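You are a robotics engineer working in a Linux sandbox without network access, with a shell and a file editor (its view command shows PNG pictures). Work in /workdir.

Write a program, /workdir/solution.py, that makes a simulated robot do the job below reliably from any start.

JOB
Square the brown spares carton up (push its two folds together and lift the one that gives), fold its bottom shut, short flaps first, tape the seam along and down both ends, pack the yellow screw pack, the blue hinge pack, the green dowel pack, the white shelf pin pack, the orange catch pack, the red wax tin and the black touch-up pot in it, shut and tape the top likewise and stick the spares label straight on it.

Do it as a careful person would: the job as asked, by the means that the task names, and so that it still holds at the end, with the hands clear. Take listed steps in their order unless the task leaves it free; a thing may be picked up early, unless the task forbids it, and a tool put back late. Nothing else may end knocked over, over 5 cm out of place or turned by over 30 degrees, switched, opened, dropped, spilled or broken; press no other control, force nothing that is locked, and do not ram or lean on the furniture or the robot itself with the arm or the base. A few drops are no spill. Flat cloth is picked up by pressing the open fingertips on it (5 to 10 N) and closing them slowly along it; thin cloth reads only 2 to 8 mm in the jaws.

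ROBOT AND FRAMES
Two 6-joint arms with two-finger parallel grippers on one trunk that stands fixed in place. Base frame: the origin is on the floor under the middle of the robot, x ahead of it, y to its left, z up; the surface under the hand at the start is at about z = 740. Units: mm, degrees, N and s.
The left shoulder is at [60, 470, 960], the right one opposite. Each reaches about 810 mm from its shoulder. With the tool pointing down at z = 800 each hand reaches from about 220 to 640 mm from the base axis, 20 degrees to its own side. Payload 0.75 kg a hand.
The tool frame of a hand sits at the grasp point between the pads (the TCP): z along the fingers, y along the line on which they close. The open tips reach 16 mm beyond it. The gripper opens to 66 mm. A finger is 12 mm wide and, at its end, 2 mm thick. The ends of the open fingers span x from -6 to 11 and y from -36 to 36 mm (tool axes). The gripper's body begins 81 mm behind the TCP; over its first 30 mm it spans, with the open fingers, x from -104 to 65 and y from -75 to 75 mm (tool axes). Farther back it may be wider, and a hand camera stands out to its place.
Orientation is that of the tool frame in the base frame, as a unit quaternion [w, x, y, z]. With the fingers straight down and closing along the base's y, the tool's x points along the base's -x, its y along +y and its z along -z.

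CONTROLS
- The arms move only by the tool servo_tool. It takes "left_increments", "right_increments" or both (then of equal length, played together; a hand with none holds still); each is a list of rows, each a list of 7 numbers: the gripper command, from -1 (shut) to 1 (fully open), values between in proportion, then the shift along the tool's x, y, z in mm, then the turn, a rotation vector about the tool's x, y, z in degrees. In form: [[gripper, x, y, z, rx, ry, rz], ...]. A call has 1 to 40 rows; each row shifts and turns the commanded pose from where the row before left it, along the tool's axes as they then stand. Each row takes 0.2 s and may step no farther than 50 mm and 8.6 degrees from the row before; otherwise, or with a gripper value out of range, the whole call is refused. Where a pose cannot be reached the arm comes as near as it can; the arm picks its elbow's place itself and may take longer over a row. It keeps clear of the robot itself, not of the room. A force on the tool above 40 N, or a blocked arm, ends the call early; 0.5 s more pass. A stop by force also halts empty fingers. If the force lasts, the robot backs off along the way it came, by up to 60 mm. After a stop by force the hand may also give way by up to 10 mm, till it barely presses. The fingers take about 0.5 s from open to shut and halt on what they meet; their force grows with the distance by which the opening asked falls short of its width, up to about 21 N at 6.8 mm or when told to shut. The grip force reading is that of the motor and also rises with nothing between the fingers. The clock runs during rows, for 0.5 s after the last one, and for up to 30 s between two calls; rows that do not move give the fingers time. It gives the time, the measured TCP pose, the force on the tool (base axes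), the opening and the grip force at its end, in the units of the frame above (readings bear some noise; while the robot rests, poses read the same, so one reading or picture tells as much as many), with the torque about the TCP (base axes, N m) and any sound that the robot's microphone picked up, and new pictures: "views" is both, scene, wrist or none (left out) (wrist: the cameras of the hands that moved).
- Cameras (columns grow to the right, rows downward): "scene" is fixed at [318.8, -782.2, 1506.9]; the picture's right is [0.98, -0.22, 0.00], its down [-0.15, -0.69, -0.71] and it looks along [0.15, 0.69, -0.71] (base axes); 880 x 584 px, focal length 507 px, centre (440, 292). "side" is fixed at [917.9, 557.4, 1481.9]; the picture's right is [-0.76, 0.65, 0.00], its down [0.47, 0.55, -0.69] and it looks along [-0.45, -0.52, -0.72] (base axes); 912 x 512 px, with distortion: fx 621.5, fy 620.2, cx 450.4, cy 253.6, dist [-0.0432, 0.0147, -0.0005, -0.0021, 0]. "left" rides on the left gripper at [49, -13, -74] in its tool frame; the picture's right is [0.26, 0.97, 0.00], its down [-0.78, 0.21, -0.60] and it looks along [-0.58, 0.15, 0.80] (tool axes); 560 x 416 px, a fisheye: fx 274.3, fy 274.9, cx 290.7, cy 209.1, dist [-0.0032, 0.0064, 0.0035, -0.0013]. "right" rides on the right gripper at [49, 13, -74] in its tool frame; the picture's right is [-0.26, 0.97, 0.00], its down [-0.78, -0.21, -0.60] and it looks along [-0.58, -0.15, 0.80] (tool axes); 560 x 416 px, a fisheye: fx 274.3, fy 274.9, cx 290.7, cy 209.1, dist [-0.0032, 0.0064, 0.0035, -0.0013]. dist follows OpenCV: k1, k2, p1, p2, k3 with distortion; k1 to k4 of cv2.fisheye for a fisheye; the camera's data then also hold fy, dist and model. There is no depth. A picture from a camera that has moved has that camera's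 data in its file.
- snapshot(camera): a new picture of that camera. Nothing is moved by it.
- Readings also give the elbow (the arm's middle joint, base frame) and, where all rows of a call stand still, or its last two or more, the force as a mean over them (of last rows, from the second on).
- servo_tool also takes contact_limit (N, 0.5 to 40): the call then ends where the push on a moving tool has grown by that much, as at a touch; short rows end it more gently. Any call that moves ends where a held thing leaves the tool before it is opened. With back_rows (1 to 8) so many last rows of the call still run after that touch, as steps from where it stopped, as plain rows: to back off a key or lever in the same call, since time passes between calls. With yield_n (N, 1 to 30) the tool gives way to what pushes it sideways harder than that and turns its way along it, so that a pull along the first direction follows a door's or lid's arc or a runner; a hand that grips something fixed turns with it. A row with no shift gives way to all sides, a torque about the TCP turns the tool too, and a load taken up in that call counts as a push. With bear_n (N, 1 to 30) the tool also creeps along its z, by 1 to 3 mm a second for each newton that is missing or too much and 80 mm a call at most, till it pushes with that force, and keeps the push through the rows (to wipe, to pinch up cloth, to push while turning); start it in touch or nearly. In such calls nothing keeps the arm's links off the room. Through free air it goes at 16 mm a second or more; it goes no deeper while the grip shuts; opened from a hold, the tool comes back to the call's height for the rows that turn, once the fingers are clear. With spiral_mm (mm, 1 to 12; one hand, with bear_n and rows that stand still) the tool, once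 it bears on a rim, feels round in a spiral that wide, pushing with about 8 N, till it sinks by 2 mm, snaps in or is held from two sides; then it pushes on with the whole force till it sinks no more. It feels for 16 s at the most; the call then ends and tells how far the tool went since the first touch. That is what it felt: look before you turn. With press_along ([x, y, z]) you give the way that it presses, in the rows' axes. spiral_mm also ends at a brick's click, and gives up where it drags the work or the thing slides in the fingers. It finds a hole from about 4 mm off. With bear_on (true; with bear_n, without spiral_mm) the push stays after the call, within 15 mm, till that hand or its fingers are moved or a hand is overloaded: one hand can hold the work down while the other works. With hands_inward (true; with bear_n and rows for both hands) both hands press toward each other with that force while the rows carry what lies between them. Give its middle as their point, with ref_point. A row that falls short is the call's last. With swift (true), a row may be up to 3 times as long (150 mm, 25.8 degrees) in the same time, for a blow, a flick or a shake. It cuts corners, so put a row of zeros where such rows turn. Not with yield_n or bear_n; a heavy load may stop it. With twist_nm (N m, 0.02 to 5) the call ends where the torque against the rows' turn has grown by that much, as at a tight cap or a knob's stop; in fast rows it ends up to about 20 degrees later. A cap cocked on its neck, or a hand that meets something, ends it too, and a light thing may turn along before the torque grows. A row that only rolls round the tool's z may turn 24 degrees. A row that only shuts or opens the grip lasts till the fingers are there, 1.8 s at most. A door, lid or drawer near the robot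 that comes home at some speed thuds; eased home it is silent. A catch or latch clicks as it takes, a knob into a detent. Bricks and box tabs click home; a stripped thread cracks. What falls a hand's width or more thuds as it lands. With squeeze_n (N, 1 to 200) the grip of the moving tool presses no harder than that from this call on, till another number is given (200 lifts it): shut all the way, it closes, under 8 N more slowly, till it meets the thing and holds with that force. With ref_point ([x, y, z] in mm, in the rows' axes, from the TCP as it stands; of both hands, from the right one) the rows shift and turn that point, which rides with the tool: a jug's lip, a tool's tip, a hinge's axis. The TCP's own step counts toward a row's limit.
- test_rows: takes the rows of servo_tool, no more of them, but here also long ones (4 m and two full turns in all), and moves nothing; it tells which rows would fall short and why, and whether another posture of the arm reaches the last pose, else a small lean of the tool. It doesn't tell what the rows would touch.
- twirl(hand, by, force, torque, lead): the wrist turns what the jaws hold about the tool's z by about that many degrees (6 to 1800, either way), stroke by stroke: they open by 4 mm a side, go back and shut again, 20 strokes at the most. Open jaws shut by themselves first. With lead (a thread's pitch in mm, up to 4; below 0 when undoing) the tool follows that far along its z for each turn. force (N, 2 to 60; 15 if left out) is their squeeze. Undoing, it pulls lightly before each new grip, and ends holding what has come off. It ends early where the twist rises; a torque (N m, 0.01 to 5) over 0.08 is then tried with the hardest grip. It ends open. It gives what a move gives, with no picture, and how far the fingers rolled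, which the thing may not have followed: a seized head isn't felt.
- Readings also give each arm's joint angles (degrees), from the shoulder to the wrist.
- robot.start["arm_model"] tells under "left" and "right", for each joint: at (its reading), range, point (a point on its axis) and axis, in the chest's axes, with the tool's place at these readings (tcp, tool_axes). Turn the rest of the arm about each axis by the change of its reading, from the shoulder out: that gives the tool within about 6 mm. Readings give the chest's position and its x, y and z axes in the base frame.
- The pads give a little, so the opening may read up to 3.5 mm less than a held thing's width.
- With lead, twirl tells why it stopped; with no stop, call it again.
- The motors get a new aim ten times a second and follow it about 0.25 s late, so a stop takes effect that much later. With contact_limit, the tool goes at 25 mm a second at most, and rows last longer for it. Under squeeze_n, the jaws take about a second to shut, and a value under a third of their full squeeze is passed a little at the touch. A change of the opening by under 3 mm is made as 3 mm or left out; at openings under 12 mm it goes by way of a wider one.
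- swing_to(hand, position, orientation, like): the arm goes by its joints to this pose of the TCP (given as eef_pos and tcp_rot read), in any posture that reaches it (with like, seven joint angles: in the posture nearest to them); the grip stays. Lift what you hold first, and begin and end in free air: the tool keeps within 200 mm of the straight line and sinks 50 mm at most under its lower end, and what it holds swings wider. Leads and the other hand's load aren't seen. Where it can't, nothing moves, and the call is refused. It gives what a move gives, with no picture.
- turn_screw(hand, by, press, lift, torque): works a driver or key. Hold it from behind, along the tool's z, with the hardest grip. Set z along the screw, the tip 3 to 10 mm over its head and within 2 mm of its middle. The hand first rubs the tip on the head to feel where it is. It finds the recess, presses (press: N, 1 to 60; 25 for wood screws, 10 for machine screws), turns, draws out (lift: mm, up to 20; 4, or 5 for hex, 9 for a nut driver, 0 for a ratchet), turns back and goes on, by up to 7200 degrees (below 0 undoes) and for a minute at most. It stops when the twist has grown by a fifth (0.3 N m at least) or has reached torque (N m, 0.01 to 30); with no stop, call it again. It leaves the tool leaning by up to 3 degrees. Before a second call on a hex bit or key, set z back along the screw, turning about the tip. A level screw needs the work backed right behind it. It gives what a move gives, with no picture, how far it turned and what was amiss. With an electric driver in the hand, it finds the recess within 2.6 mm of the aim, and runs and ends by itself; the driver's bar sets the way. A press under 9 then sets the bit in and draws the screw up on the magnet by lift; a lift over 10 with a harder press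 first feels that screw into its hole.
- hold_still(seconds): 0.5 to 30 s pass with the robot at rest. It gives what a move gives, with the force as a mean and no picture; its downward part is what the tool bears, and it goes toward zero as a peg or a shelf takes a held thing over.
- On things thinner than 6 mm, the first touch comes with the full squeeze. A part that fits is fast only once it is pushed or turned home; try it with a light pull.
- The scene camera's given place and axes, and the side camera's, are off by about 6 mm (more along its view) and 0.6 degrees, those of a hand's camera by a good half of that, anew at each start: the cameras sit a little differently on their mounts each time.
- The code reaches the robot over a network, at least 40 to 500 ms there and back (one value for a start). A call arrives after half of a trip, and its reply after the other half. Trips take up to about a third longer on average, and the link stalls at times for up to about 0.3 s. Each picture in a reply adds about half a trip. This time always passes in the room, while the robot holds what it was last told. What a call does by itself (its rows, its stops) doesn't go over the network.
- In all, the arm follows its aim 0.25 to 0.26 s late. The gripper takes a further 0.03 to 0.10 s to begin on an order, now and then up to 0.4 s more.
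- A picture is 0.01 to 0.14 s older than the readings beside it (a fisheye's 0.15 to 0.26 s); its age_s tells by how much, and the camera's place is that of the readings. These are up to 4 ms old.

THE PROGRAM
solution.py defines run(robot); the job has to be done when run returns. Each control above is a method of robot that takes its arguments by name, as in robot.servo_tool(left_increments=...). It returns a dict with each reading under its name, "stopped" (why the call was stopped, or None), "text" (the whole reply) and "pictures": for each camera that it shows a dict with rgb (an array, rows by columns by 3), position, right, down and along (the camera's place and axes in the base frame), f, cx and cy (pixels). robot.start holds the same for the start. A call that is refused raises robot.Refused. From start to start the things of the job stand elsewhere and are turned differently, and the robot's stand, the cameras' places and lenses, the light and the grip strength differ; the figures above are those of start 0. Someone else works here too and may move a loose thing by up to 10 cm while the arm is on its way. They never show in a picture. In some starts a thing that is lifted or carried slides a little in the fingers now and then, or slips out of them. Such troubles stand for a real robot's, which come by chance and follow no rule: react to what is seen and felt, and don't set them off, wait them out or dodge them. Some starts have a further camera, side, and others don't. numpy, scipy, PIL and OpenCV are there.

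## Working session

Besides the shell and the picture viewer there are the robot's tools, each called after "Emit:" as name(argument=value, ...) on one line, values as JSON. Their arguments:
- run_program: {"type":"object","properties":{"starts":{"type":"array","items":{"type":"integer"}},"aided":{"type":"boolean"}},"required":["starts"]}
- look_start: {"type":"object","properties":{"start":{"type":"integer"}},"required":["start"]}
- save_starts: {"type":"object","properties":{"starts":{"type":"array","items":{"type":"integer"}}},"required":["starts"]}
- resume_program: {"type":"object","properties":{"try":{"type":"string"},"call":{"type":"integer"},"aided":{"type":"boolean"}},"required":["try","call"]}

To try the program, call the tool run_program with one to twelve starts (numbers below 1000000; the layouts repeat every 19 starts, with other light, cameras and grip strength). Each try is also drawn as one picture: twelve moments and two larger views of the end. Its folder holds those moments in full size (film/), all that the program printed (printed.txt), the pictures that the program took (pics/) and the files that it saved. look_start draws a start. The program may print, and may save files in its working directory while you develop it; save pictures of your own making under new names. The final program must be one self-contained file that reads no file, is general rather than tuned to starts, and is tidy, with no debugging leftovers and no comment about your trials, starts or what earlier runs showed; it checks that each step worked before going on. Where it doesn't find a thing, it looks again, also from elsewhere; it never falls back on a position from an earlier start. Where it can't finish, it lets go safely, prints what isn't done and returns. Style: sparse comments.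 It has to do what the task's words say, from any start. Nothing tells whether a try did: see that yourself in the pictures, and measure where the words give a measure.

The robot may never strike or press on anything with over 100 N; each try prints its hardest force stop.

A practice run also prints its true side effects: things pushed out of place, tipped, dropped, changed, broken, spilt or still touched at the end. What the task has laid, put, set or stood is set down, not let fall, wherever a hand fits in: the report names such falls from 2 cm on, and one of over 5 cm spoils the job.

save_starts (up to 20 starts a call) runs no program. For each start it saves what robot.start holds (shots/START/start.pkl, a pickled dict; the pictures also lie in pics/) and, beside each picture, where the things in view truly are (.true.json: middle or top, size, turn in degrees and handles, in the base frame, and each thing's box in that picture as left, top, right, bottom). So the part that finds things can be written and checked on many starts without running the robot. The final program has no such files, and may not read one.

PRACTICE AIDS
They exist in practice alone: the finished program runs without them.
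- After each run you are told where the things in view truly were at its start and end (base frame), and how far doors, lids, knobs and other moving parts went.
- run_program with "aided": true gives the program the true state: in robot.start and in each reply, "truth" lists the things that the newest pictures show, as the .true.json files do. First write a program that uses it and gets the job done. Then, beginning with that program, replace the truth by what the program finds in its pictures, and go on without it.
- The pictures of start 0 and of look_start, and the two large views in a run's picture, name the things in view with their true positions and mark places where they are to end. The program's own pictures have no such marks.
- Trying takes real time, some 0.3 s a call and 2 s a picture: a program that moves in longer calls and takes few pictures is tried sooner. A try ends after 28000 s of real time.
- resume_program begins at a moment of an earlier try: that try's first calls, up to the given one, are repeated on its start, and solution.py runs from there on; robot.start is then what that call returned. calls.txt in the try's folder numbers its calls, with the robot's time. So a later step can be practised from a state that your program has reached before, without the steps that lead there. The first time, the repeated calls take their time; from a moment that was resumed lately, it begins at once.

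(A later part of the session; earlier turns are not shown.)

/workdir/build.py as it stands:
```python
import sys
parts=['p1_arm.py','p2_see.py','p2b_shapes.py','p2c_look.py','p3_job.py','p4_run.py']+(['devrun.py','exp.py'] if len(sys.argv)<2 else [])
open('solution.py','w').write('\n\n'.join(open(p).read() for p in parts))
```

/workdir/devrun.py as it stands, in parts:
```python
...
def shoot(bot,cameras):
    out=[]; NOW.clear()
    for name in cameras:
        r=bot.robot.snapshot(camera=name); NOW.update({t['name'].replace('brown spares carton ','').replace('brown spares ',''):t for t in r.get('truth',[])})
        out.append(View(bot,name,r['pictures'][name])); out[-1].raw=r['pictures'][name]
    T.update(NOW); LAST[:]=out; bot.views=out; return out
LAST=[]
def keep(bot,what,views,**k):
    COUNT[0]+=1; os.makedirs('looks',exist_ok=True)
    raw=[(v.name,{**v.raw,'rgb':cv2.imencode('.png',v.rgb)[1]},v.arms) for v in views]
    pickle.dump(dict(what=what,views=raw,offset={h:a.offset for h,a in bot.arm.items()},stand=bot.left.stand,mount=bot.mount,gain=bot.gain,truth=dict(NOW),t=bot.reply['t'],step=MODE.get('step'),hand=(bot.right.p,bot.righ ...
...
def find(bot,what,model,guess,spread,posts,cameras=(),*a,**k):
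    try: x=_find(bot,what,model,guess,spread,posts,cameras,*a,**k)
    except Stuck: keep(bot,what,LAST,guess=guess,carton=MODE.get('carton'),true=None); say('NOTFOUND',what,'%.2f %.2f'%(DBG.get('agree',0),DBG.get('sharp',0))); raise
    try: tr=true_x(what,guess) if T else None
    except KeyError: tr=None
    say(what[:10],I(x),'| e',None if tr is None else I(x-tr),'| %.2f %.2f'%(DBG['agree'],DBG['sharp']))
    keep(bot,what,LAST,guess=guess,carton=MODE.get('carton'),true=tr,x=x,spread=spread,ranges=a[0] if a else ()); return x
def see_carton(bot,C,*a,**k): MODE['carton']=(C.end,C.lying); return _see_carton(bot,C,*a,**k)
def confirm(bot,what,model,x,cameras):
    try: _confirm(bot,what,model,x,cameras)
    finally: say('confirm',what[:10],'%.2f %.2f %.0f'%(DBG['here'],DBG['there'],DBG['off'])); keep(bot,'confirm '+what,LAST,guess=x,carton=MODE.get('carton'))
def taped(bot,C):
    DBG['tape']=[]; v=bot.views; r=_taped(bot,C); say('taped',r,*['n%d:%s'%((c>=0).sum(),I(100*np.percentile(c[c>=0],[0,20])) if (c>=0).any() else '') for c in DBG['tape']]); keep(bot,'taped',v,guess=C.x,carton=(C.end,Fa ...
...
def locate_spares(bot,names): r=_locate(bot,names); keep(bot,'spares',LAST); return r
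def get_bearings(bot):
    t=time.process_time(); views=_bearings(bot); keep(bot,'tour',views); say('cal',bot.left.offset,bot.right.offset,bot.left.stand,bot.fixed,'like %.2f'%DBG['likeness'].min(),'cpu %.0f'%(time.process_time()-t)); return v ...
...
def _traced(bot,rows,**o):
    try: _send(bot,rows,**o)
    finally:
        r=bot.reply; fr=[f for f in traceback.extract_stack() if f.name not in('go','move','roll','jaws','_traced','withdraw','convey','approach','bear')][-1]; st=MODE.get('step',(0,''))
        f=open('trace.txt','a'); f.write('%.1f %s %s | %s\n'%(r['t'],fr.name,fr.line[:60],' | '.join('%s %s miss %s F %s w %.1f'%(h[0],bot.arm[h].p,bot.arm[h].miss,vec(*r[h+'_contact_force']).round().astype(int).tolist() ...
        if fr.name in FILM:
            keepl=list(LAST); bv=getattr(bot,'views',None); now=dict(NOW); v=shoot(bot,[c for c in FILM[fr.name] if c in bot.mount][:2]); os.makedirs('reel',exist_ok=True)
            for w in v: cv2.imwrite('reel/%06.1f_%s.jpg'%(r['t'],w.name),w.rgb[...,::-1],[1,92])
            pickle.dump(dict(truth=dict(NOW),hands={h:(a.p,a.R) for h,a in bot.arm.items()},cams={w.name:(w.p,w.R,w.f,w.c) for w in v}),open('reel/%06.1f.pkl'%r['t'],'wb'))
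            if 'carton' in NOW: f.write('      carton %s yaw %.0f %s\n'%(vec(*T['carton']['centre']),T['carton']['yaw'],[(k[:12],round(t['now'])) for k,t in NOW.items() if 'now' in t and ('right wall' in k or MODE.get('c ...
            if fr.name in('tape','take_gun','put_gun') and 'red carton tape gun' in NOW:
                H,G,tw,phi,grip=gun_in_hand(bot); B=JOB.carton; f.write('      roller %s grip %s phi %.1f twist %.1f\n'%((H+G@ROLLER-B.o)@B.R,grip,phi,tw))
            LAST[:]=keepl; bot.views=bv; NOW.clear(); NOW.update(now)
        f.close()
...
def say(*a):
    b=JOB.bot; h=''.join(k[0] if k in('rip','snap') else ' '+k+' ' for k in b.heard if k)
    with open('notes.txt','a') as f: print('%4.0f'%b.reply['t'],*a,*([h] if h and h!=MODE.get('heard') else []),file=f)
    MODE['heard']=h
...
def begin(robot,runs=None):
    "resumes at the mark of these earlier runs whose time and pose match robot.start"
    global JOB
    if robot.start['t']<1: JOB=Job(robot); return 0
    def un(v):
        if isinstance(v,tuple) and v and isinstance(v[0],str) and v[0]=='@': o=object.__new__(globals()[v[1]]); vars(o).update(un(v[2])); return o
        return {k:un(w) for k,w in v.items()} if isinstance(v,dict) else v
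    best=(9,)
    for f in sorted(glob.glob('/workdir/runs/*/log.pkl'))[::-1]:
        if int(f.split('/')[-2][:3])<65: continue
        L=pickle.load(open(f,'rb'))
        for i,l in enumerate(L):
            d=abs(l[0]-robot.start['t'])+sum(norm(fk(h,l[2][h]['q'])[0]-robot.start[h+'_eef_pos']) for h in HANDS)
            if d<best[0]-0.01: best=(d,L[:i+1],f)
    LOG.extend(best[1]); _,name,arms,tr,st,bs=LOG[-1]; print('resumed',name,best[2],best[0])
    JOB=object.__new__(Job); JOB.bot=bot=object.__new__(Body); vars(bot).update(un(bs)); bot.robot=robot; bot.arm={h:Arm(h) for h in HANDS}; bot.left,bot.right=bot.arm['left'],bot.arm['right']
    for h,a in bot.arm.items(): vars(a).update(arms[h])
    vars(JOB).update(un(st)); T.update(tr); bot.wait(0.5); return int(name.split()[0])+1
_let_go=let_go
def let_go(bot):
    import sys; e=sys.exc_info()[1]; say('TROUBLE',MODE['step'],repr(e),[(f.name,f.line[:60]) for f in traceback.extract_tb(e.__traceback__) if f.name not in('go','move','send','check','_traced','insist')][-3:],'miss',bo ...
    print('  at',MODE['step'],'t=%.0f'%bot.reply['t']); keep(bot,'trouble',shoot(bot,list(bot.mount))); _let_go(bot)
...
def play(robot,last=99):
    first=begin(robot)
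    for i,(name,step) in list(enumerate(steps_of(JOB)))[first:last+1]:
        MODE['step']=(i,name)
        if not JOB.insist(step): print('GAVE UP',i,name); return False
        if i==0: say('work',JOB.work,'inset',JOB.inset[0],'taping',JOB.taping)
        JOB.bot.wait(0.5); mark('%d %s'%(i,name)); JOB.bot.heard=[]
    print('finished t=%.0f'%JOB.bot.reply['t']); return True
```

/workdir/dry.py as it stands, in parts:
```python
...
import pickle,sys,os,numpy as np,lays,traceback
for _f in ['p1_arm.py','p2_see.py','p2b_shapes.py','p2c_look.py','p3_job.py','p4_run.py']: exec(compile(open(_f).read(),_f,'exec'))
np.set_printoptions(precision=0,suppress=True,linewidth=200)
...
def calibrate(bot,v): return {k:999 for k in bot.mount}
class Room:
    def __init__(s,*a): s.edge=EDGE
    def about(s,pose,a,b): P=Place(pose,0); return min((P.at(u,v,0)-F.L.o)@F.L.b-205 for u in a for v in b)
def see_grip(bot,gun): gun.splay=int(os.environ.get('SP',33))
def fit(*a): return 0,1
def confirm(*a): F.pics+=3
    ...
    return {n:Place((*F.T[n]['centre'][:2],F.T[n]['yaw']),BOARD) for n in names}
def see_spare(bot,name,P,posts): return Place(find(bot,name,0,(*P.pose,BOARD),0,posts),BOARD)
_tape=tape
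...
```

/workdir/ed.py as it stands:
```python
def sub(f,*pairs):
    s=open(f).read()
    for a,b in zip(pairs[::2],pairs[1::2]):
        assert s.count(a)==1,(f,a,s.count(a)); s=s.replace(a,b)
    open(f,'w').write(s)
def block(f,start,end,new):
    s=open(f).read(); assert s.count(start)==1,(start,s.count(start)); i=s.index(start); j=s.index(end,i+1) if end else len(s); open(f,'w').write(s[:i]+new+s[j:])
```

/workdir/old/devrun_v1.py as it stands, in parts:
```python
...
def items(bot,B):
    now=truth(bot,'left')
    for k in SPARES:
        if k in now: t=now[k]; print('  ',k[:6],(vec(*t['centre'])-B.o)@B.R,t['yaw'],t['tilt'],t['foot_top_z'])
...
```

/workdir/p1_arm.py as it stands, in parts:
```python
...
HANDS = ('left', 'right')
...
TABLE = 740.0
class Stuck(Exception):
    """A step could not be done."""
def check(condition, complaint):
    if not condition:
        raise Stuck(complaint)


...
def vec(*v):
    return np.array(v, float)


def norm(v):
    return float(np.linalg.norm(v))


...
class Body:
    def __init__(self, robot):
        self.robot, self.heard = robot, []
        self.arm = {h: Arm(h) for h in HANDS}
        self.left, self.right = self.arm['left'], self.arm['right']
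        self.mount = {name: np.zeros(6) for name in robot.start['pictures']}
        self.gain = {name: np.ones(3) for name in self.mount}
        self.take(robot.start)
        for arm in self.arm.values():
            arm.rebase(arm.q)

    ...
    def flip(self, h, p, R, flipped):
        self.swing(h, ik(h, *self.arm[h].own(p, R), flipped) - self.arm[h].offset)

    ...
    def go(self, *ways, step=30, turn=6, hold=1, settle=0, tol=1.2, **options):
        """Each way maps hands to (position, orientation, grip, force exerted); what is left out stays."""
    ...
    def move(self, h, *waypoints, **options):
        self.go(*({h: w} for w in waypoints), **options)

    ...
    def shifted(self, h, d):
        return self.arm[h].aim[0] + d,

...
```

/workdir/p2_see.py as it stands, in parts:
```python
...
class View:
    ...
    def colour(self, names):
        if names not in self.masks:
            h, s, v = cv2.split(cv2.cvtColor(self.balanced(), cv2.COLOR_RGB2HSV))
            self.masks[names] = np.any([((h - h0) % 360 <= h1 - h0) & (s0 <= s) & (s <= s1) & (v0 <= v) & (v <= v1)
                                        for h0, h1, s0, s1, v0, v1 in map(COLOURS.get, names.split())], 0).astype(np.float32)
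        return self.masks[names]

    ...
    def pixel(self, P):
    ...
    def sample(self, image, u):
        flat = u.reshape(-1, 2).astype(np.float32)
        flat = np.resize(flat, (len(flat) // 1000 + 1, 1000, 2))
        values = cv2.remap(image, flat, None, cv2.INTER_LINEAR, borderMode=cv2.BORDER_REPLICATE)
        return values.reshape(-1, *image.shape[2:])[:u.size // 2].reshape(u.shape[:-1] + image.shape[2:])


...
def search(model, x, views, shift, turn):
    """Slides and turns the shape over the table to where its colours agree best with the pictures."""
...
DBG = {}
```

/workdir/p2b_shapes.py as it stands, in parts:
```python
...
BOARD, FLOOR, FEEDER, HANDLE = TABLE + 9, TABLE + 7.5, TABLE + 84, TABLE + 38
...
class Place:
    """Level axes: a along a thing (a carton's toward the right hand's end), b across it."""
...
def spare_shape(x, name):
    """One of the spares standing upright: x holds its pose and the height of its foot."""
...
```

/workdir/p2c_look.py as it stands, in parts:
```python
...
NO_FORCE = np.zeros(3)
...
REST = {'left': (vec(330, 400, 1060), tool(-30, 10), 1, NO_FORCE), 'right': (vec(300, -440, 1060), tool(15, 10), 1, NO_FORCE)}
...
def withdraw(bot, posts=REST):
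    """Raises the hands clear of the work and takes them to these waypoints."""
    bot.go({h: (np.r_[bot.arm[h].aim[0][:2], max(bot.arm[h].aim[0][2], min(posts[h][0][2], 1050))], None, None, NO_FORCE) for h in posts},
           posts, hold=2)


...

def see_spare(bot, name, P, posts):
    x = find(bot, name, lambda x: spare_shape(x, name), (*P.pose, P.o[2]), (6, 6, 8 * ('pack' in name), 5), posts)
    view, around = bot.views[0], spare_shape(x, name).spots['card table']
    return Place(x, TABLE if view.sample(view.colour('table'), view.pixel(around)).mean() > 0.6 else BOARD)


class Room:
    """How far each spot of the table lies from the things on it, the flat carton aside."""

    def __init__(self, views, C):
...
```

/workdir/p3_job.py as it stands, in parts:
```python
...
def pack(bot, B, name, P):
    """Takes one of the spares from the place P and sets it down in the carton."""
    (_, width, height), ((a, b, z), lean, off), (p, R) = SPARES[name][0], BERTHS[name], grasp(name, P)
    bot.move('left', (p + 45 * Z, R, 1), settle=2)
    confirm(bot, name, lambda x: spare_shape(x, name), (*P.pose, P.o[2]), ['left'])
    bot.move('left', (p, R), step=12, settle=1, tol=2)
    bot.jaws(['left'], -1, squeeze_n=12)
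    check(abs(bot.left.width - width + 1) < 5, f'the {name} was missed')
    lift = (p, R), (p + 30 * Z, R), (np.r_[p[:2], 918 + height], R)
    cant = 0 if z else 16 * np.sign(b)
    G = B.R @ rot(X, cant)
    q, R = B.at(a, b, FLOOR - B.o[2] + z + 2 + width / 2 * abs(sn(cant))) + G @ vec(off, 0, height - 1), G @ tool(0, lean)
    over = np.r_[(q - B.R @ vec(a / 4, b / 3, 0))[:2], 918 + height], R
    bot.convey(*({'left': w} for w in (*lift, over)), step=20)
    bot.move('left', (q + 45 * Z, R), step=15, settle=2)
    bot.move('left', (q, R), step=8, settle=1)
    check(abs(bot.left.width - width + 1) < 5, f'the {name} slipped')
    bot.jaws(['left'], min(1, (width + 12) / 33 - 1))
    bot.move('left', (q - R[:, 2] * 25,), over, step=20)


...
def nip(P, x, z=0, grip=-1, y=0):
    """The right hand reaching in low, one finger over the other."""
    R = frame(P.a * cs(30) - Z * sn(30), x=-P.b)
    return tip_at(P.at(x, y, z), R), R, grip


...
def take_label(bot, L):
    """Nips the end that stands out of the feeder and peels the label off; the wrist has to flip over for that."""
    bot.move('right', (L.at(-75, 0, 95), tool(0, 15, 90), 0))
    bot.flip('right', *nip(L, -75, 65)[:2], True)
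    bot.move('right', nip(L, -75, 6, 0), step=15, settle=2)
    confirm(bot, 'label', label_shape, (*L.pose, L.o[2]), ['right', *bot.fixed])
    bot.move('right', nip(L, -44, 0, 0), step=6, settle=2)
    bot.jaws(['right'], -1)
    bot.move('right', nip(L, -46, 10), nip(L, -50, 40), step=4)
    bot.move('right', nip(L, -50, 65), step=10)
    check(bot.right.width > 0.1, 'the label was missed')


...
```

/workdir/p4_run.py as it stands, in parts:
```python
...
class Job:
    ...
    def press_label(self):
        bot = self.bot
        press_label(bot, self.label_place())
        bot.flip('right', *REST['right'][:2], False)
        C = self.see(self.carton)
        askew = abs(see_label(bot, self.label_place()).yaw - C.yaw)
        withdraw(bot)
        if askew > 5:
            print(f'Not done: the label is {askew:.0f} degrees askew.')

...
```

```bash
cd /workdir && export OMP_NUM_THREADS=1 && python - <<'E'
from ed import *
block('p2c_look.py','def let_go(bot):','def get_bearings',
'''def rest(bot):
    """Swings the hands to rest; a right wrist that is flipped over is first taken to where it has room to turn back."""
    if bot.right.goal[4] < 0:
        bot.move('right', nip(Place((250, -265, -22), 950), 0, grip=None))
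    for h in HANDS:
        try:
            bot.flip(h, *REST[h][:2], False)
        except bot.robot.Refused:
            withdraw(bot, {h: REST[h]})


def let_go(bot):
    """Opens the jaws a little, backs the hands out of the work and takes them to rest."""
    arms = bot.arm.items()
    with suppress(Stuck):
        bot.go({h: (None, None, min(1, (arm.width + 12) / 33 - 1) if arm.width > 1 else -1, NO_FORCE) for h, arm in arms}, hold=4)
    for back, up in ((20, 5), (20, 10), (0, 50), (0, 50), (0, 50), (0, 50)):
        for h, arm in arms:
            if arm.p[2] < (1040 if arm.q[4] > 0 else 900):
                with suppress(Stuck):
                    bot.move(h, bot.shifted(h, up * Z - back * arm.R[:, 2]), step=12)
    rest(bot)


''')
block('p2c_look.py','def confirm(','def see_carton(',
'''def doubt(bot, what, x, moved):
    """Asks for a new look at a thing that seems to have been moved, unless such a look has just found it here again."""
    if moved and norm(x[:2] - bot.doubted) > 6:
        bot.doubted = x[:2]
        raise Stuck(f'the {what} seems to have moved')


def confirm(bot, what, model, x, cameras):
    """A last look from close by, in case the thing was moved while the arm was on its way."""
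    views = shoot(bot, cameras)
    (_, here), (y, there) = search(model, x, views, 4, 0), search(model, x, views, 110, 24)
    DBG.update(here=here, there=there, off=norm(y[:2] - x[:2]))
    doubt(bot, what, x, norm(y[:2] - x[:2]) > 14 and there > here + 0.08)


def approach(bot, C, *ways, **options):
    """Goes near the carton and looks whether its edges are still where they were."""
    bot.go(*ways, **options)
    x, sharp = fit(C.shape, C.x, (4, 4, 2), shoot(bot, (*HANDS, *bot.fixed)))
    DBG.update(here=sharp, there=0, off=norm(x[:2] - C.x[:2]))
    doubt(bot, 'carton', C.x, sharp < 0.36 or norm(x[:2] - C.x[:2]) > 9)


''')
block('p2c_look.py','def see_spare(','class Room',
'''def see_spare(bot, name, P, posts):
    """Finds one of the spares, on the board or, if card does not show round it, on the table."""
    model, spread = partial(spare_shape, name=name), (6, 6, 8 * ('pack' in name))
    x, view = find(bot, name, model, (*P.pose, P.o[2]), (*spread, 5), posts), bot.views[0]
    z = TABLE if view.sample(view.colour('table'), view.pixel(model(x).spots['card table'])).mean() > 0.6 else BOARD
    return Place(fit(model, (*x[:3], z), spread, bot.views)[0], z)


''')
sub('p1_arm.py','self.robot, self.heard = robot, []','self.robot, self.heard, self.doubted = robot, [], np.zeros(2)')
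sub('p3_job.py',"check(bot.right.width > 0.1, 'the label was missed')","check(fit(label_shape, (*L.pose, L.o[2]), (4, 4, 2), shoot(bot, ['right']))[1] < 0.3, 'the label was missed')",
 "confirm(bot, name, lambda x: spare_shape(x, name),","confirm(bot, name, partial(spare_shape, name=name),")
sub('p4_run.py',"        bot.flip('right', *REST['right'][:2], False)\n","        withdraw(bot, {'left': REST['left']})\n        rest(bot)\n")
sub('devrun.py',"def taped(bot,C):","""_approach=approach
def approach(bot,C,*a,**k):
    DBG.pop('off',0)
    try: _approach(bot,C,*a,**k)
    finally:
        if 'off' in DBG:
            say('confirm carton','%.2f %.0f'%(DBG['here'],DBG['off']))
            if DBG['here']<0.45 or DBG['off']>5: keep(bot,'confirm carton',LAST,guess=C.x,carton=(C.end,C.lying))
def taped(bot,C):""",
"keep(bot,'confirm '+what,LAST,guess=x,carton=MODE.get('carton'))","keep(bot,'confirm '+what,LAST,guess=x,carton=MODE.get('carton'))",
"vars(bot).update(un(bs));","bot.doubted=np.zeros(2); vars(bot).update(un(bs));",
"print('finished t=%.0f'%JOB.bot.reply['t'])","import resource; print('finished t=%.0f cpu %.0f rss %d'%(JOB.bot.reply['t'],time.process_time(),resource.getrusage(0).ru_maxrss//1024))",
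"'withdraw','convey','approach','bear')","'withdraw','convey','approach','bear','_approach')")
sub('dry.py',"def fit(*a): return 0,1","def fit(m,x,*a): return vec(*x),(0 if m is label_shape else 1)")
E
python build.py && python dry.py "range(19)" 5 | tail -12
```

```text
4 to_taping rq5=13@5
5 seal rq5=12@5 r:handle=-12@0 hands=11@0 rq6=9@3
6 turn_over r:roll=8@2
7 stand
8 spread lq2=15@11
9 pack l:plat=7@4 l:sheet=-3@7 l:green=13@9 l:white=12@14 l:black=14@1 lq2=5@8
16 look_again
17 short_flaps
18 to_taping
19 seal r:handle=-12@0 hands=11@9 rq6=9@3
20 fetch_label rq5=13@11 r:feeder=9@0 hands=7@0 rq3=15@14
21 press_label lq2=15@8
```

Emit:
run_program(starts=[1,4,7,8,9,10,11,12,13,15,16,17], aided=true)

```text
start 1: the program ran to its end; ended at 784 s after 389 calls; force stops 0; side effects: none; picture: runs/066_start1/film.png
truly, at the start (base frame, mm): brown spares carton middle [420.0, 28.0, 742.0], turned -91.0 degrees; yellow screw pack middle [328.0, 248.0, 766.0], turned -92.0 degrees; brown spares carton inside top [375.0, 29.0, 828.0], turned -91.0 degrees; blue hinge pack middle [338.0, 348.0, 762.0], turned -99.0 degrees; green dowel pack middle [407.0, 240.0, 769.0], turned -101.0 degrees; white shelf pin pack middle [417.0, 340.0, 764.0], turned -90.0 degrees; orange catch pack middle [487.0, 232.0, 763.0], turned -94.0 degrees; red wax tin middle [502.0, 331.0, 761.0], turned -96.0 degrees; black touch-up pot middle [567.0, 229.0, 769.0], turned -96.0 degrees; spares label middle [488.0, -485.0, 824.0], turned -97.0 degrees; brown spares carton front bottom flap middle [326.0, 30.0, 742.0], turned to 0.0 degrees (shut 90.0, open 0.0); brown spares carton left bottom flap middle [331.0, 65.0, 749.0], turned to 0.0 degrees (shut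 90.0, open 0.0); brown spares carton back bottom flap middle [322.0, -140.0, 752.0], turned to 0.0 degrees (shut 90.0, open 0.0); brown spares carton left wall middle [421.0, 63.0, 749.0], turned to 2.0 degrees (shut 90.0, open 0.0); brown spares carton back wall middle [416.0, -142.0, 752.0], turned to 178.0 degrees (shut 90.0, open 0.0); brown spares carton front top flap middle [514.0, 25.0, 742.0], turned to 0.0 degrees (shut 90.0, open 0.0)
truly, at the end (base frame, mm): brown spares carton middle [482.0, -4.0, 876.0], turned -86.0 degrees; yellow screw pack middle [328.0, 249.0, 766.0], turned -92.0 degrees; brown spares carton inside top [569.0, 2.0, 921.0], turned -86.0 degrees; blue hinge pack middle [338.0, 348.0, 762.0], turned -99.0 degrees; green dowel pack middle [407.0, 257.0, 769.0], turned -94.0 degrees; white shelf pin pack middle [417.0, 340.0, 764.0], turned -90.0 degrees; orange catch pack middle [489.0, 238.0, 763.0], turned -95.0 degrees; red wax tin middle [502.0, 332.0, 761.0], turned -96.0 degrees; black touch-up pot middle [567.0, 230.0, 769.0], turned -96.0 degrees; spares label middle [488.0, -485.0, 824.0], turned -97.0 degrees; label feeder middle [514.0, -488.0, 786.0], turned -97.0 degrees; spares board middle [452.0, 286.0, 744.0], turned -96.0 degrees; tape gun board middle [502.0, -416.0, 744.0], turned -97.0 degrees; red carton tape gun middle [515.0, -352.0, 778.0], turned -6.0 degrees; orange work shirt middle [423.0, 630.0, 751.0], its own corners (two of the hem, then the upper outer ends) [[580.0, 676.0, 748.0], [580.0, 584.0, 750.0], [478.0, 530.0, 750.0], [478.0, 731.0, 750.0]], the middle of its top edge [606.0, 630.0, 742.0], 29% lying open; brown spares carton left wall middle [560.0, 122.0, 876.0], turned to 88.3 degrees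 (shut 90.0, open 0.0)
truly, parts that move: brown spares carton front bottom flap turns from 90 (shut) to 0 (open) degrees: 0 at the start, -0.5 to 90.3 on the way, 90.1 at the end; brown spares carton left bottom flap turns from 90 (shut) to 0 (open) degrees: 0 at the start, 0 to 140.1 on the way, 89.9 at the end; brown spares carton back bottom flap turns from 90 (shut) to 0 (open) degrees: 0 at the start, -0.2 to 90.3 on the way, 90.2 at the end; brown spares carton left wall turns from 90 (shut) to 0 (open) degrees: 2 at the start, 2 to 89.9 on the way, 88.3 at the end; brown spares carton back wall turns from 90 (shut) to 0 (open) degrees: 178 at the start, 47.6 to 178 on the way, 91.7 at the end; brown spares carton front top flap turns from 90 (shut) to 0 (open) degrees: 0 at the start, 0 to 0 on the way, 0 at the end; brown spares carton left top flap turns from 90 (shut) to 0 (open) degrees: 0 at the start, 0 to 0 on the way, 0 at the end; brown spares carton back top flap turns from 90 (shut) to 0 (open) degrees: 0 at the start, 0 to 0 on the way, 0 at the end
Trouble: stopped in row 13 (right hand): the held thing left the tool; the commanded pose is now the measured one.
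  at (5, 'seal') t=420
Trouble: the right hand cannot reach [ 653. -100.  901.].
  at (6, 'turn_over') t=716
Trouble: the right hand cannot reach [ 653. -101.  901.].
  at (6, 'turn_over') t=755
Trouble: the carton was not found.
  at (6, 'turn_over') t=775
Trouble: the carton was not found.
  at (6, 'turn_over') t=779
GAVE UP 6 turn_over

start 4: the program crashed; ended at 1484 s after 641 calls; force stops 0; side effects: none; picture: runs/066_start4/film.png
truly, at the start (base frame, mm): brown spares carton middle [391.0, 29.0, 742.0], turned -86.0 degrees; yellow screw pack middle [266.0, 234.0, 766.0], turned -78.0 degrees; brown spares carton inside top [346.0, 26.0, 828.0], turned -86.0 degrees; blue hinge pack middle [253.0, 333.0, 762.0], turned -85.0 degrees; green dowel pack middle [346.0, 245.0, 769.0], turned -87.0 degrees; white shelf pin pack middle [333.0, 344.0, 764.0], turned -76.0 degrees; orange catch pack middle [425.0, 255.0, 763.0], turned -80.0 degrees; red wax tin middle [417.0, 355.0, 761.0], turned -82.0 degrees; black touch-up pot middle [504.0, 271.0, 769.0], turned -82.0 degrees; spares label middle [448.0, -476.0, 824.0], turned -82.0 degrees; brown spares carton back bottom flap middle [309.0, -147.0, 752.0], turned to 0.0 degrees (shut 90.0, open 0.0); brown spares carton back wall middle [402.0, -140.0, 752.0], turned to 178.0 degrees (shut 90.0, open 0.0); brown spares carton front bottom flap middle [297.0, 23.0, 742.0], turned to 0.0 degrees (shut 90.0, open 0.0); brown spares carton left bottom flap middle [299.0, 58.0, 749.0], turned to 0.0 degrees (shut 90.0, open 0.0); brown spares carton left wall middle [389.0, 64.0, 749.0], turned to 2.0 degrees (shut 90.0, open 0.0); brown spares carton back top flap middle [496.0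, -134.0, 752.0], turned to 0.0 degrees (shut 90.0, open 0.0)
truly, at the end (base frame, mm): brown spares carton middle [391.0, -30.0, 792.0], turned -26.0 degrees; spares label middle [448.0, -476.0, 824.0], turned -82.0 degrees; label feeder middle [473.0, -472.0, 786.0], turned -82.0 degrees; tape gun board middle [443.0, -406.0, 744.0], turned -82.0 degrees; red carton tape gun middle [443.0, -340.0, 778.0], turned 8.0 degrees; brown spares carton back wall middle [316.0, -187.0, 792.0], turned to 90.1 degrees (shut 90.0, open 0.0); brown spares carton left top flap middle [282.0, -75.0, 839.0], turned to 90.0 degrees (shut 90.0, open 0.0); brown spares carton back top flap middle [334.0, -148.0, 843.0], turned to 90.2 degrees (shut 90.0, open 0.0); brown spares carton front top flap middle [372.0, -69.0, 843.0], turned to 90.3 degrees (shut 90.0, open 0.0); brown spares carton right wall middle [463.0, -162.0, 792.0], turned to 89.9 degrees (shut 90.0, open 0.0); brown spares carton left wall middle [243.0, -56.0, 792.0], turned to 89.9 degrees (shut 90.0, open 0.0); brown spares carton right top flap middle [424.0, -143.0, 839.0], turned to 90.0 degrees (shut 90.0, open 0.0)
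truly, parts that move: brown spares carton back bottom flap turns from 90 (shut) to 0 (open) degrees: 0 at the start, -2.7 to 90.3 on the way, 90 at the end; brown spares carton back wall turns from 90 (shut) to 0 (open) degrees: 178 at the start, 45 to 178 on the way, 90.1 at the end; brown spares carton front bottom flap turns from 90 (shut) to 0 (open) degrees: 0 at the start, -3 to 90.3 on the way, 90 at the end; brown spares carton left bottom flap turns from 90 (shut) to 0 (open) degrees: 0 at the start, 0 to 140.5 on the way, 89.7 at the end; brown spares carton left wall turns from 90 (shut) to 0 (open) degrees: 2 at the start, 2 to 91.8 on the way, 89.9 at the end; brown spares carton back top flap turns from 90 (shut) to 0 (open) degrees: 0 at the start, -91.5 to 90.3 on the way, 90.2 at the end; brown spares carton left top flap turns from 90 (shut) to 0 (open) degrees: 0 at the start, -87.5 to 135.2 on the way, 90 at the end; brown spares carton front top flap turns from 90 (shut) to 0 (open) degrees: 0 at the start, -90.4 to 90.3 on the way, 90.3 at the end
Trouble: the black touch-up pot seems to have moved.
  at (15, 'black ') t=1068
Traceback (most recent call last):
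  File "solution.py", line 1686, in run
    play(robot)
    ~~~~^^^^^^^
  File "solution.py", line 1679, in play
    if not JOB.insist(step): print('GAVE UP',i,name); return False
           ~~~~~~~~~~^^^^^^
  File "solution.py", line 1424, in insist
    step()
    ~~~~^^
  File "solution.py", line 1532, in fetch_label
    take_label(self.bot, self.label)
    ~~~~~~~~~~^^^^^^^^^^^^^^^^^^^^^^
  File "solution.py", line 1365, in take_label
    confirm(bot, 'label', label_shape, (*L.pose, L.o[2]), ['right', *bot.fixed])
    ~~~~~~~^^^^^^^^^^^^^^^^^^^^^^^^^^^^^^^^^^^^^^^^^^^^^^^^^^^^^^^^^^^^^^^^^^^^^
  File "solution.py", line 1603, in confirm
    try: _confirm(bot,what,model,x,cameras)
         ~~~~~~~~^^^^^^^^^^^^^^^^^^^^^^^^^^
  File "solution.py", line 873, in confirm
    doubt(bot, what, x, norm(y[:2] - x[:2]) > 14 and there > here + 0.08)
    ~~~~~^^^^^^^^^^^^^^^^^^^^^^^^^^^^^^^^^^^^^^^^^^^^^^^^^^^^^^^^^^^^^^^^
  File "solution.py", line 863, in doubt
    if moved and norm(x[:2] - bot.doubted) > 6:
                      ~~~~~~^~~~~~~~~~~~~
TypeError: unsupported operand type(s) for -: 'tuple' and 'tuple'

start 7: the program ran to its end; ended at 1691 s after 760 calls; force stops 0; side effects: none; picture: runs/066_start7/film.png
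truly, at the start (base frame, mm): brown spares carton middle [485.0, 38.0, 742.0], turned -90.0 degrees; yellow screw pack middle [390.0, 250.0, 766.0], turned -86.0 degrees; brown spares carton inside top [440.0, 38.0, 828.0], turned -90.0 degrees; blue hinge pack middle [390.0, 350.0, 762.0], turned -93.0 degrees; green dowel pack middle [470.0, 250.0, 769.0], turned -95.0 degrees; white shelf pin pack middle [470.0, 350.0, 764.0], turned -84.0 degrees; orange catch pack middle [550.0, 250.0, 763.0], turned -88.0 degrees; red wax tin middle [555.0, 350.0, 761.0], turned -90.0 degrees; black touch-up pot middle [630.0, 255.0, 769.0], turned -90.0 degrees; spares label middle [561.0, -480.0, 824.0], turned -88.0 degrees; brown spares carton back bottom flap middle [391.0, -132.0, 752.0], turned to 0.0 degrees (shut 90.0, open 0.0); brown spares carton right bottom flap middle [395.0, -167.0, 745.0], turned to -0.0 degrees (shut 90.0, open 0.0); brown spares carton front bottom flap middle [391.0, 38.0, 742.0], turned to 0.0 degrees (shut 90.0, open 0.0); brown spares carton left bottom flap middle [395.0, 73.0, 749.0], turned to 0.0 degrees (shut 90.0, open 0.0); brown spares carton back wall middle [485.0, -131.0, 752.0], turned to 178.0 degrees (shut 90.0, open 0.0); brown spares carton right wall middle [485.0, -167.0, 745.0], turned to 2.0 degrees (shut 90.0, open 0.0)
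truly, at the end (base frame, mm): brown spares carton middle [426.0, -42.0, 792.0], turned -30.0 degrees; spares label middle [561.0, -480.0, 824.0], turned -88.0 degrees; brown spares carton back top flap middle [360.0, -154.0, 843.0], turned to 90.3 degrees (shut 90.0, open 0.0); brown spares carton back wall middle [338.0, -191.0, 792.0], turned to 90.0 degrees (shut 90.0, open 0.0); spares board middle [510.0, 300.0, 744.0], turned -90.0 degrees; brown spares carton right top flap middle [450.0, -156.0, 839.0], turned to 90.0 degrees (shut 90.0, open 0.0); label feeder middle [587.0, -479.0, 786.0], turned -88.0 degrees; tape gun board middle [563.0, -410.0, 744.0], turned -88.0 degrees; orange work shirt middle [473.0, 630.0, 751.0], its own corners (two of the hem, then the upper outer ends) [[630.0, 676.0, 748.0], [630.0, 584.0, 750.0], [528.0, 530.0, 750.0], [528.0, 731.0, 750.0]], the middle of its top edge [656.0, 630.0, 742.0], 29% lying open; red carton tape gun middle [565.0, -346.0, 778.0], turned 2.0 degrees; brown spares carton right wall middle [487.0, -178.0, 792.0], turned to 90.0 degrees (shut 90.0, open 0.0); brown spares carton left top flap middle [314.0, -77.0, 839.0], turned to 90.0 degrees (shut 90.0, open 0.0); brown spares carton front top flap middle [404.0, -79.0, 843.0], turned to 90.3 degrees (shut 90.0, open 0.0)
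truly, parts that move: brown spares carton back bottom flap turns from 90 (shut) to 0 (open) degrees: 0 at the start, 0 to 90.3 on the way, 90 at the end; brown spares carton right bottom flap turns from 90 (shut) to 0 (open) degrees: -0 at the start, -4.6 to 140.6 on the way, 89.7 at the end; brown spares carton front bottom flap turns from 90 (shut) to 0 (open) degrees: 0 at the start, -0.2 to 90.3 on the way, 90 at the end; brown spares carton left bottom flap turns from 90 (shut) to 0 (open) degrees: 0 at the start, -0.1 to 140.6 on the way, 89.7 at the end; brown spares carton back wall turns from 90 (shut) to 0 (open) degrees: 178 at the start, 45.4 to 178 on the way, 90 at the end; brown spares carton right wall turns from 90 (shut) to 0 (open) degrees: 2 at the start, 2 to 134.6 on the way, 90 at the end; brown spares carton left wall turns from 90 (shut) to 0 (open) degrees: 2 at the start, 2 to 90.2 on the way, 90 at the end; brown spares carton left top flap turns from 90 (shut) to 0 (open) degrees: 0 at the start, -86.9 to 135.3 on the way, 90 at the end
Trouble: the blue hinge pack seems to have moved.
  at (10, 'blue h') t=805
Trouble: stopped in row 8 (left hand): the held thing left the tool; the commanded pose is now the measured one.
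  at (13, 'orange') t=981
Trouble: the tape is not all there.
  at (19, 'seal') t=1452
Trouble: a long flap stands open.
  at (19, 'seal') t=1515
Trouble: a long flap stands open.
  at (19, 'seal') t=1591
Trouble: a long flap stands open.
  at (19, 'seal') t=1669
GAVE UP 19 seal

start 8: the program ran to its end; ended at 839 s after 385 calls; force stops 2, the hardest at 40 N; side effects: sp carton is still touched; picture: runs/066_start8/film.png
truly, at the start (base frame, mm): brown spares carton middle [423.0, 41.0, 742.0], turned -80.0 degrees; yellow screw pack middle [340.0, 250.0, 766.0], turned -86.0 degrees; brown spares carton inside top [379.0, 33.0, 828.0], turned -80.0 degrees; blue hinge pack middle [340.0, 350.0, 762.0], turned -93.0 degrees; green dowel pack middle [420.0, 250.0, 769.0], turned -95.0 degrees; white shelf pin pack middle [420.0, 350.0, 764.0], turned -84.0 degrees; orange catch pack middle [500.0, 250.0, 763.0], turned -88.0 degrees; red wax tin middle [505.0, 350.0, 761.0], turned -90.0 degrees; black touch-up pot middle [580.0, 255.0, 769.0], turned -90.0 degrees; spares label middle [470.0, -481.0, 824.0], turned -81.0 degrees; brown spares carton back bottom flap middle [360.0, -143.0, 752.0], turned to 0.0 degrees (shut 90.0, open 0.0); brown spares carton front bottom flap middle [330.0, 24.0, 742.0], turned to 0.0 degrees (shut 90.0, open 0.0); brown spares carton back wall middle [452.0, -127.0, 752.0], turned to 178.0 degrees (shut 90.0, open 0.0); brown spares carton right bottom flap middle [370.0, -177.0, 745.0], turned to -0.0 degrees (shut 90.0, open 0.0); brown spares carton left bottom flap middle [328.0, 59.0, 749.0], turned to 0.0 degrees (shut 90.0, open 0.0); brown spares carton right wall middle [459.0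, -161.0, 745.0], turned to 2.0 degrees (shut 90.0, open 0.0)
truly, at the end (base frame, mm): brown spares carton middle [211.0, -33.0, 872.0], turned -72.0 degrees; yellow screw pack middle [340.0, 258.0, 766.0], turned -84.0 degrees; brown spares carton inside top [293.0, -7.0, 919.0], turned -72.0 degrees; blue hinge pack middle [340.0, 350.0, 762.0], turned -93.0 degrees; green dowel pack middle [419.0, 271.0, 769.0], turned -88.0 degrees; white shelf pin pack middle [420.0, 350.0, 764.0], turned -84.0 degrees; orange catch pack middle [502.0, 258.0, 763.0], turned -89.0 degrees; red wax tin middle [505.0, 350.0, 761.0], turned -90.0 degrees; black touch-up pot middle [580.0, 256.0, 769.0], turned -90.0 degrees; spares label middle [470.0, -481.0, 824.0], turned -81.0 degrees; label feeder middle [496.0, -477.0, 786.0], turned -81.0 degrees; brown spares carton left wall middle [256.0, 112.0, 874.0], turned to 92.1 degrees (shut 90.0, open 0.0); spares board middle [460.0, 300.0, 744.0], turned -90.0 degrees; red carton tape gun middle [456.0, -343.0, 778.0], turned 10.0 degrees; brown spares carton left bottom flap middle [269.0, 71.0, 921.0], turned to 89.7 degrees (shut 90.0, open 0.0); tape gun board middle [465.0, -411.0, 744.0], turned -81.0 degrees
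truly, parts that move: brown spares carton back bottom flap turns from 90 (shut) to 0 (open) degrees: 0 at the start, -1.4 to 90.3 on the way, 90 at the end; brown spares carton front bottom flap turns from 90 (shut) to 0 (open) degrees: 0 at the start, -4.9 to 90.3 on the way, 89.9 at the end; brown spares carton back wall turns from 90 (shut) to 0 (open) degrees: 178 at the start, 45 to 178 on the way, 87.9 at the end; brown spares carton right bottom flap turns from 90 (shut) to 0 (open) degrees: -0 at the start, -0.4 to 140.5 on the way, 89.7 at the end; brown spares carton left bottom flap turns from 90 (shut) to 0 (open) degrees: 0 at the start, -0.1 to 140.8 on the way, 89.7 at the end; brown spares carton right wall turns from 90 (shut) to 0 (open) degrees: 2 at the start, 2 to 135 on the way, 92.1 at the end; brown spares carton left wall turns from 90 (shut) to 0 (open) degrees: 2 at the start, 2 to 93.3 on the way, 92.1 at the end; brown spares carton left top flap turns from 90 (shut) to 0 (open) degrees: 0 at the start, 0 to 1.3 on the way, -0 at the end
Trouble: the carton seems to have moved.
  at (3, 'short_flaps') t=304
Trouble: the carton seems to have moved.
  at (6, 'turn_over') t=687
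Trouble: stopped in row 21 (left hand): the force on the tool passed its limit at 40 N (the readings are from after the stop); the commanded pose is now the measured one.
  at (6, 'turn_over') t=730
Trouble: stopped in row 12 (left hand): the force on the tool passed its limit at 40 N (the readings are from after the stop); the commanded pose is now the measured one.
  at (6, 'turn_over') t=787
Trouble: the carton seems to have moved.
  at (6, 'turn_over') t=823
GAVE UP 6 turn_over

start 9: the program ran to its end; ended at 832 s after 405 calls; force stops 0; side effects: none; picture: runs/066_start9/film.png
truly, at the start (base frame, mm): brown spares carton middle [413.0, 23.0, 742.0], turned -76.0 degrees; yellow screw pack middle [527.0, 333.0, 766.0], turned 85.0 degrees; brown spares carton inside top [369.0, 13.0, 828.0], turned -76.0 degrees; blue hinge pack middle [511.0, 234.0, 762.0], turned 78.0 degrees; green dowel pack middle [448.0, 346.0, 769.0], turned 76.0 degrees; white shelf pin pack middle [432.0, 247.0, 764.0], turned 87.0 degrees; orange catch pack middle [369.0, 359.0, 763.0], turned 83.0 degrees; red wax tin middle [348.0, 261.0, 761.0], turned 81.0 degrees; black touch-up pot middle [289.0, 366.0, 769.0], turned 81.0 degrees; spares label middle [417.0, -545.0, 824.0], turned -90.0 degrees; brown spares carton front bottom flap middle [322.0, 1.0, 742.0], turned to 0.0 degrees (shut 90.0, open 0.0); brown spares carton left bottom flap middle [317.0, 36.0, 749.0], turned to 0.0 degrees (shut 90.0, open 0.0); brown spares carton left wall middle [404.0, 57.0, 749.0], turned to 2.0 degrees (shut 90.0, open 0.0); brown spares carton back bottom flap middle [362.0, -164.0, 752.0], turned to 0.0 degrees (shut 90.0, open 0.0); brown spares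 carton back wall middle [454.0, -142.0, 752.0], turned to 178.0 degrees (shut 90.0, open 0.0); brown spares carton right bottom flap middle [375.0, -197.0, 745.0], turned to -0.0 degrees (shut 90.0, open 0.0)
truly, at the end (base frame, mm): brown spares carton middle [448.0, -41.0, 792.0], turned -96.0 degrees; yellow screw pack middle [527.0, 334.0, 766.0], turned 85.0 degrees; brown spares carton inside top [362.0, -32.0, 748.0], turned -96.0 degrees; blue hinge pack middle [510.0, 242.0, 762.0], turned 80.0 degrees; green dowel pack middle [448.0, 346.0, 769.0], turned 76.0 degrees; white shelf pin pack middle [432.0, 247.0, 764.0], turned 87.0 degrees; orange catch pack middle [369.0, 359.0, 763.0], turned 83.0 degrees; red wax tin middle [348.0, 261.0, 761.0], turned 81.0 degrees; black touch-up pot middle [289.0, 366.0, 769.0], turned 81.0 degrees; spares label middle [417.0, -545.0, 824.0], turned -90.0 degrees; red carton tape gun middle [423.0, -410.0, 778.0], turned 1.0 degrees; brown spares carton right top flap middle [347.0, -186.0, 868.0], turned to -48.1 degrees (shut 90.0, open 0.0); label feeder middle [443.0, -545.0, 786.0], turned -90.0 degrees; spares board middle [400.0, 303.0, 744.0], turned 81.0 degrees; tape gun board middle [421.0, -475.0, 744.0], turned -90.0 degrees; brown spares carton left top flap middle [376.0, 120.0, 868.0], turned to -47.6 degrees (shut 90.0, open 0.0)
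truly, parts that move: brown spares carton front bottom flap turns from 90 (shut) to 0 (open) degrees: 0 at the start, -1 to 90.3 on the way, 90 at the end; brown spares carton left bottom flap turns from 90 (shut) to 0 (open) degrees: 0 at the start, -0.3 to 140.7 on the way, 89.9 at the end; brown spares carton left wall turns from 90 (shut) to 0 (open) degrees: 2 at the start, 2 to 93.5 on the way, 89.5 at the end; brown spares carton back bottom flap turns from 90 (shut) to 0 (open) degrees: 0 at the start, -0.6 to 90.3 on the way, 90.1 at the end; brown spares carton back wall turns from 90 (shut) to 0 (open) degrees: 178 at the start, 45 to 178 on the way, 90.5 at the end; brown spares carton right bottom flap turns from 90 (shut) to 0 (open) degrees: -0 at the start, -0.6 to 140.1 on the way, 89.9 at the end; brown spares carton left top flap turns from 90 (shut) to 0 (open) degrees: 0 at the start, -86.6 to 0.6 on the way, -47.6 at the end; brown spares carton front top flap turns from 90 (shut) to 0 (open) degrees: 0 at the start, -95.4 to 1.6 on the way, -56.3 at the end
Trouble: a long flap is in the way.
  at (8, 'spread') t=707
Trouble: a long flap is in the way.
  at (8, 'spread') t=746
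Trouble: a long flap is in the way.
  at (8, 'spread') t=785
Trouble: a long flap is in the way.
  at (8, 'spread') t=824
GAVE UP 8 spread

start 10: the program ran to its end; ended at 1443 s after 673 calls; force stops 1, the hardest at 40 N; side effects: none; picture: runs/066_start10/film.png
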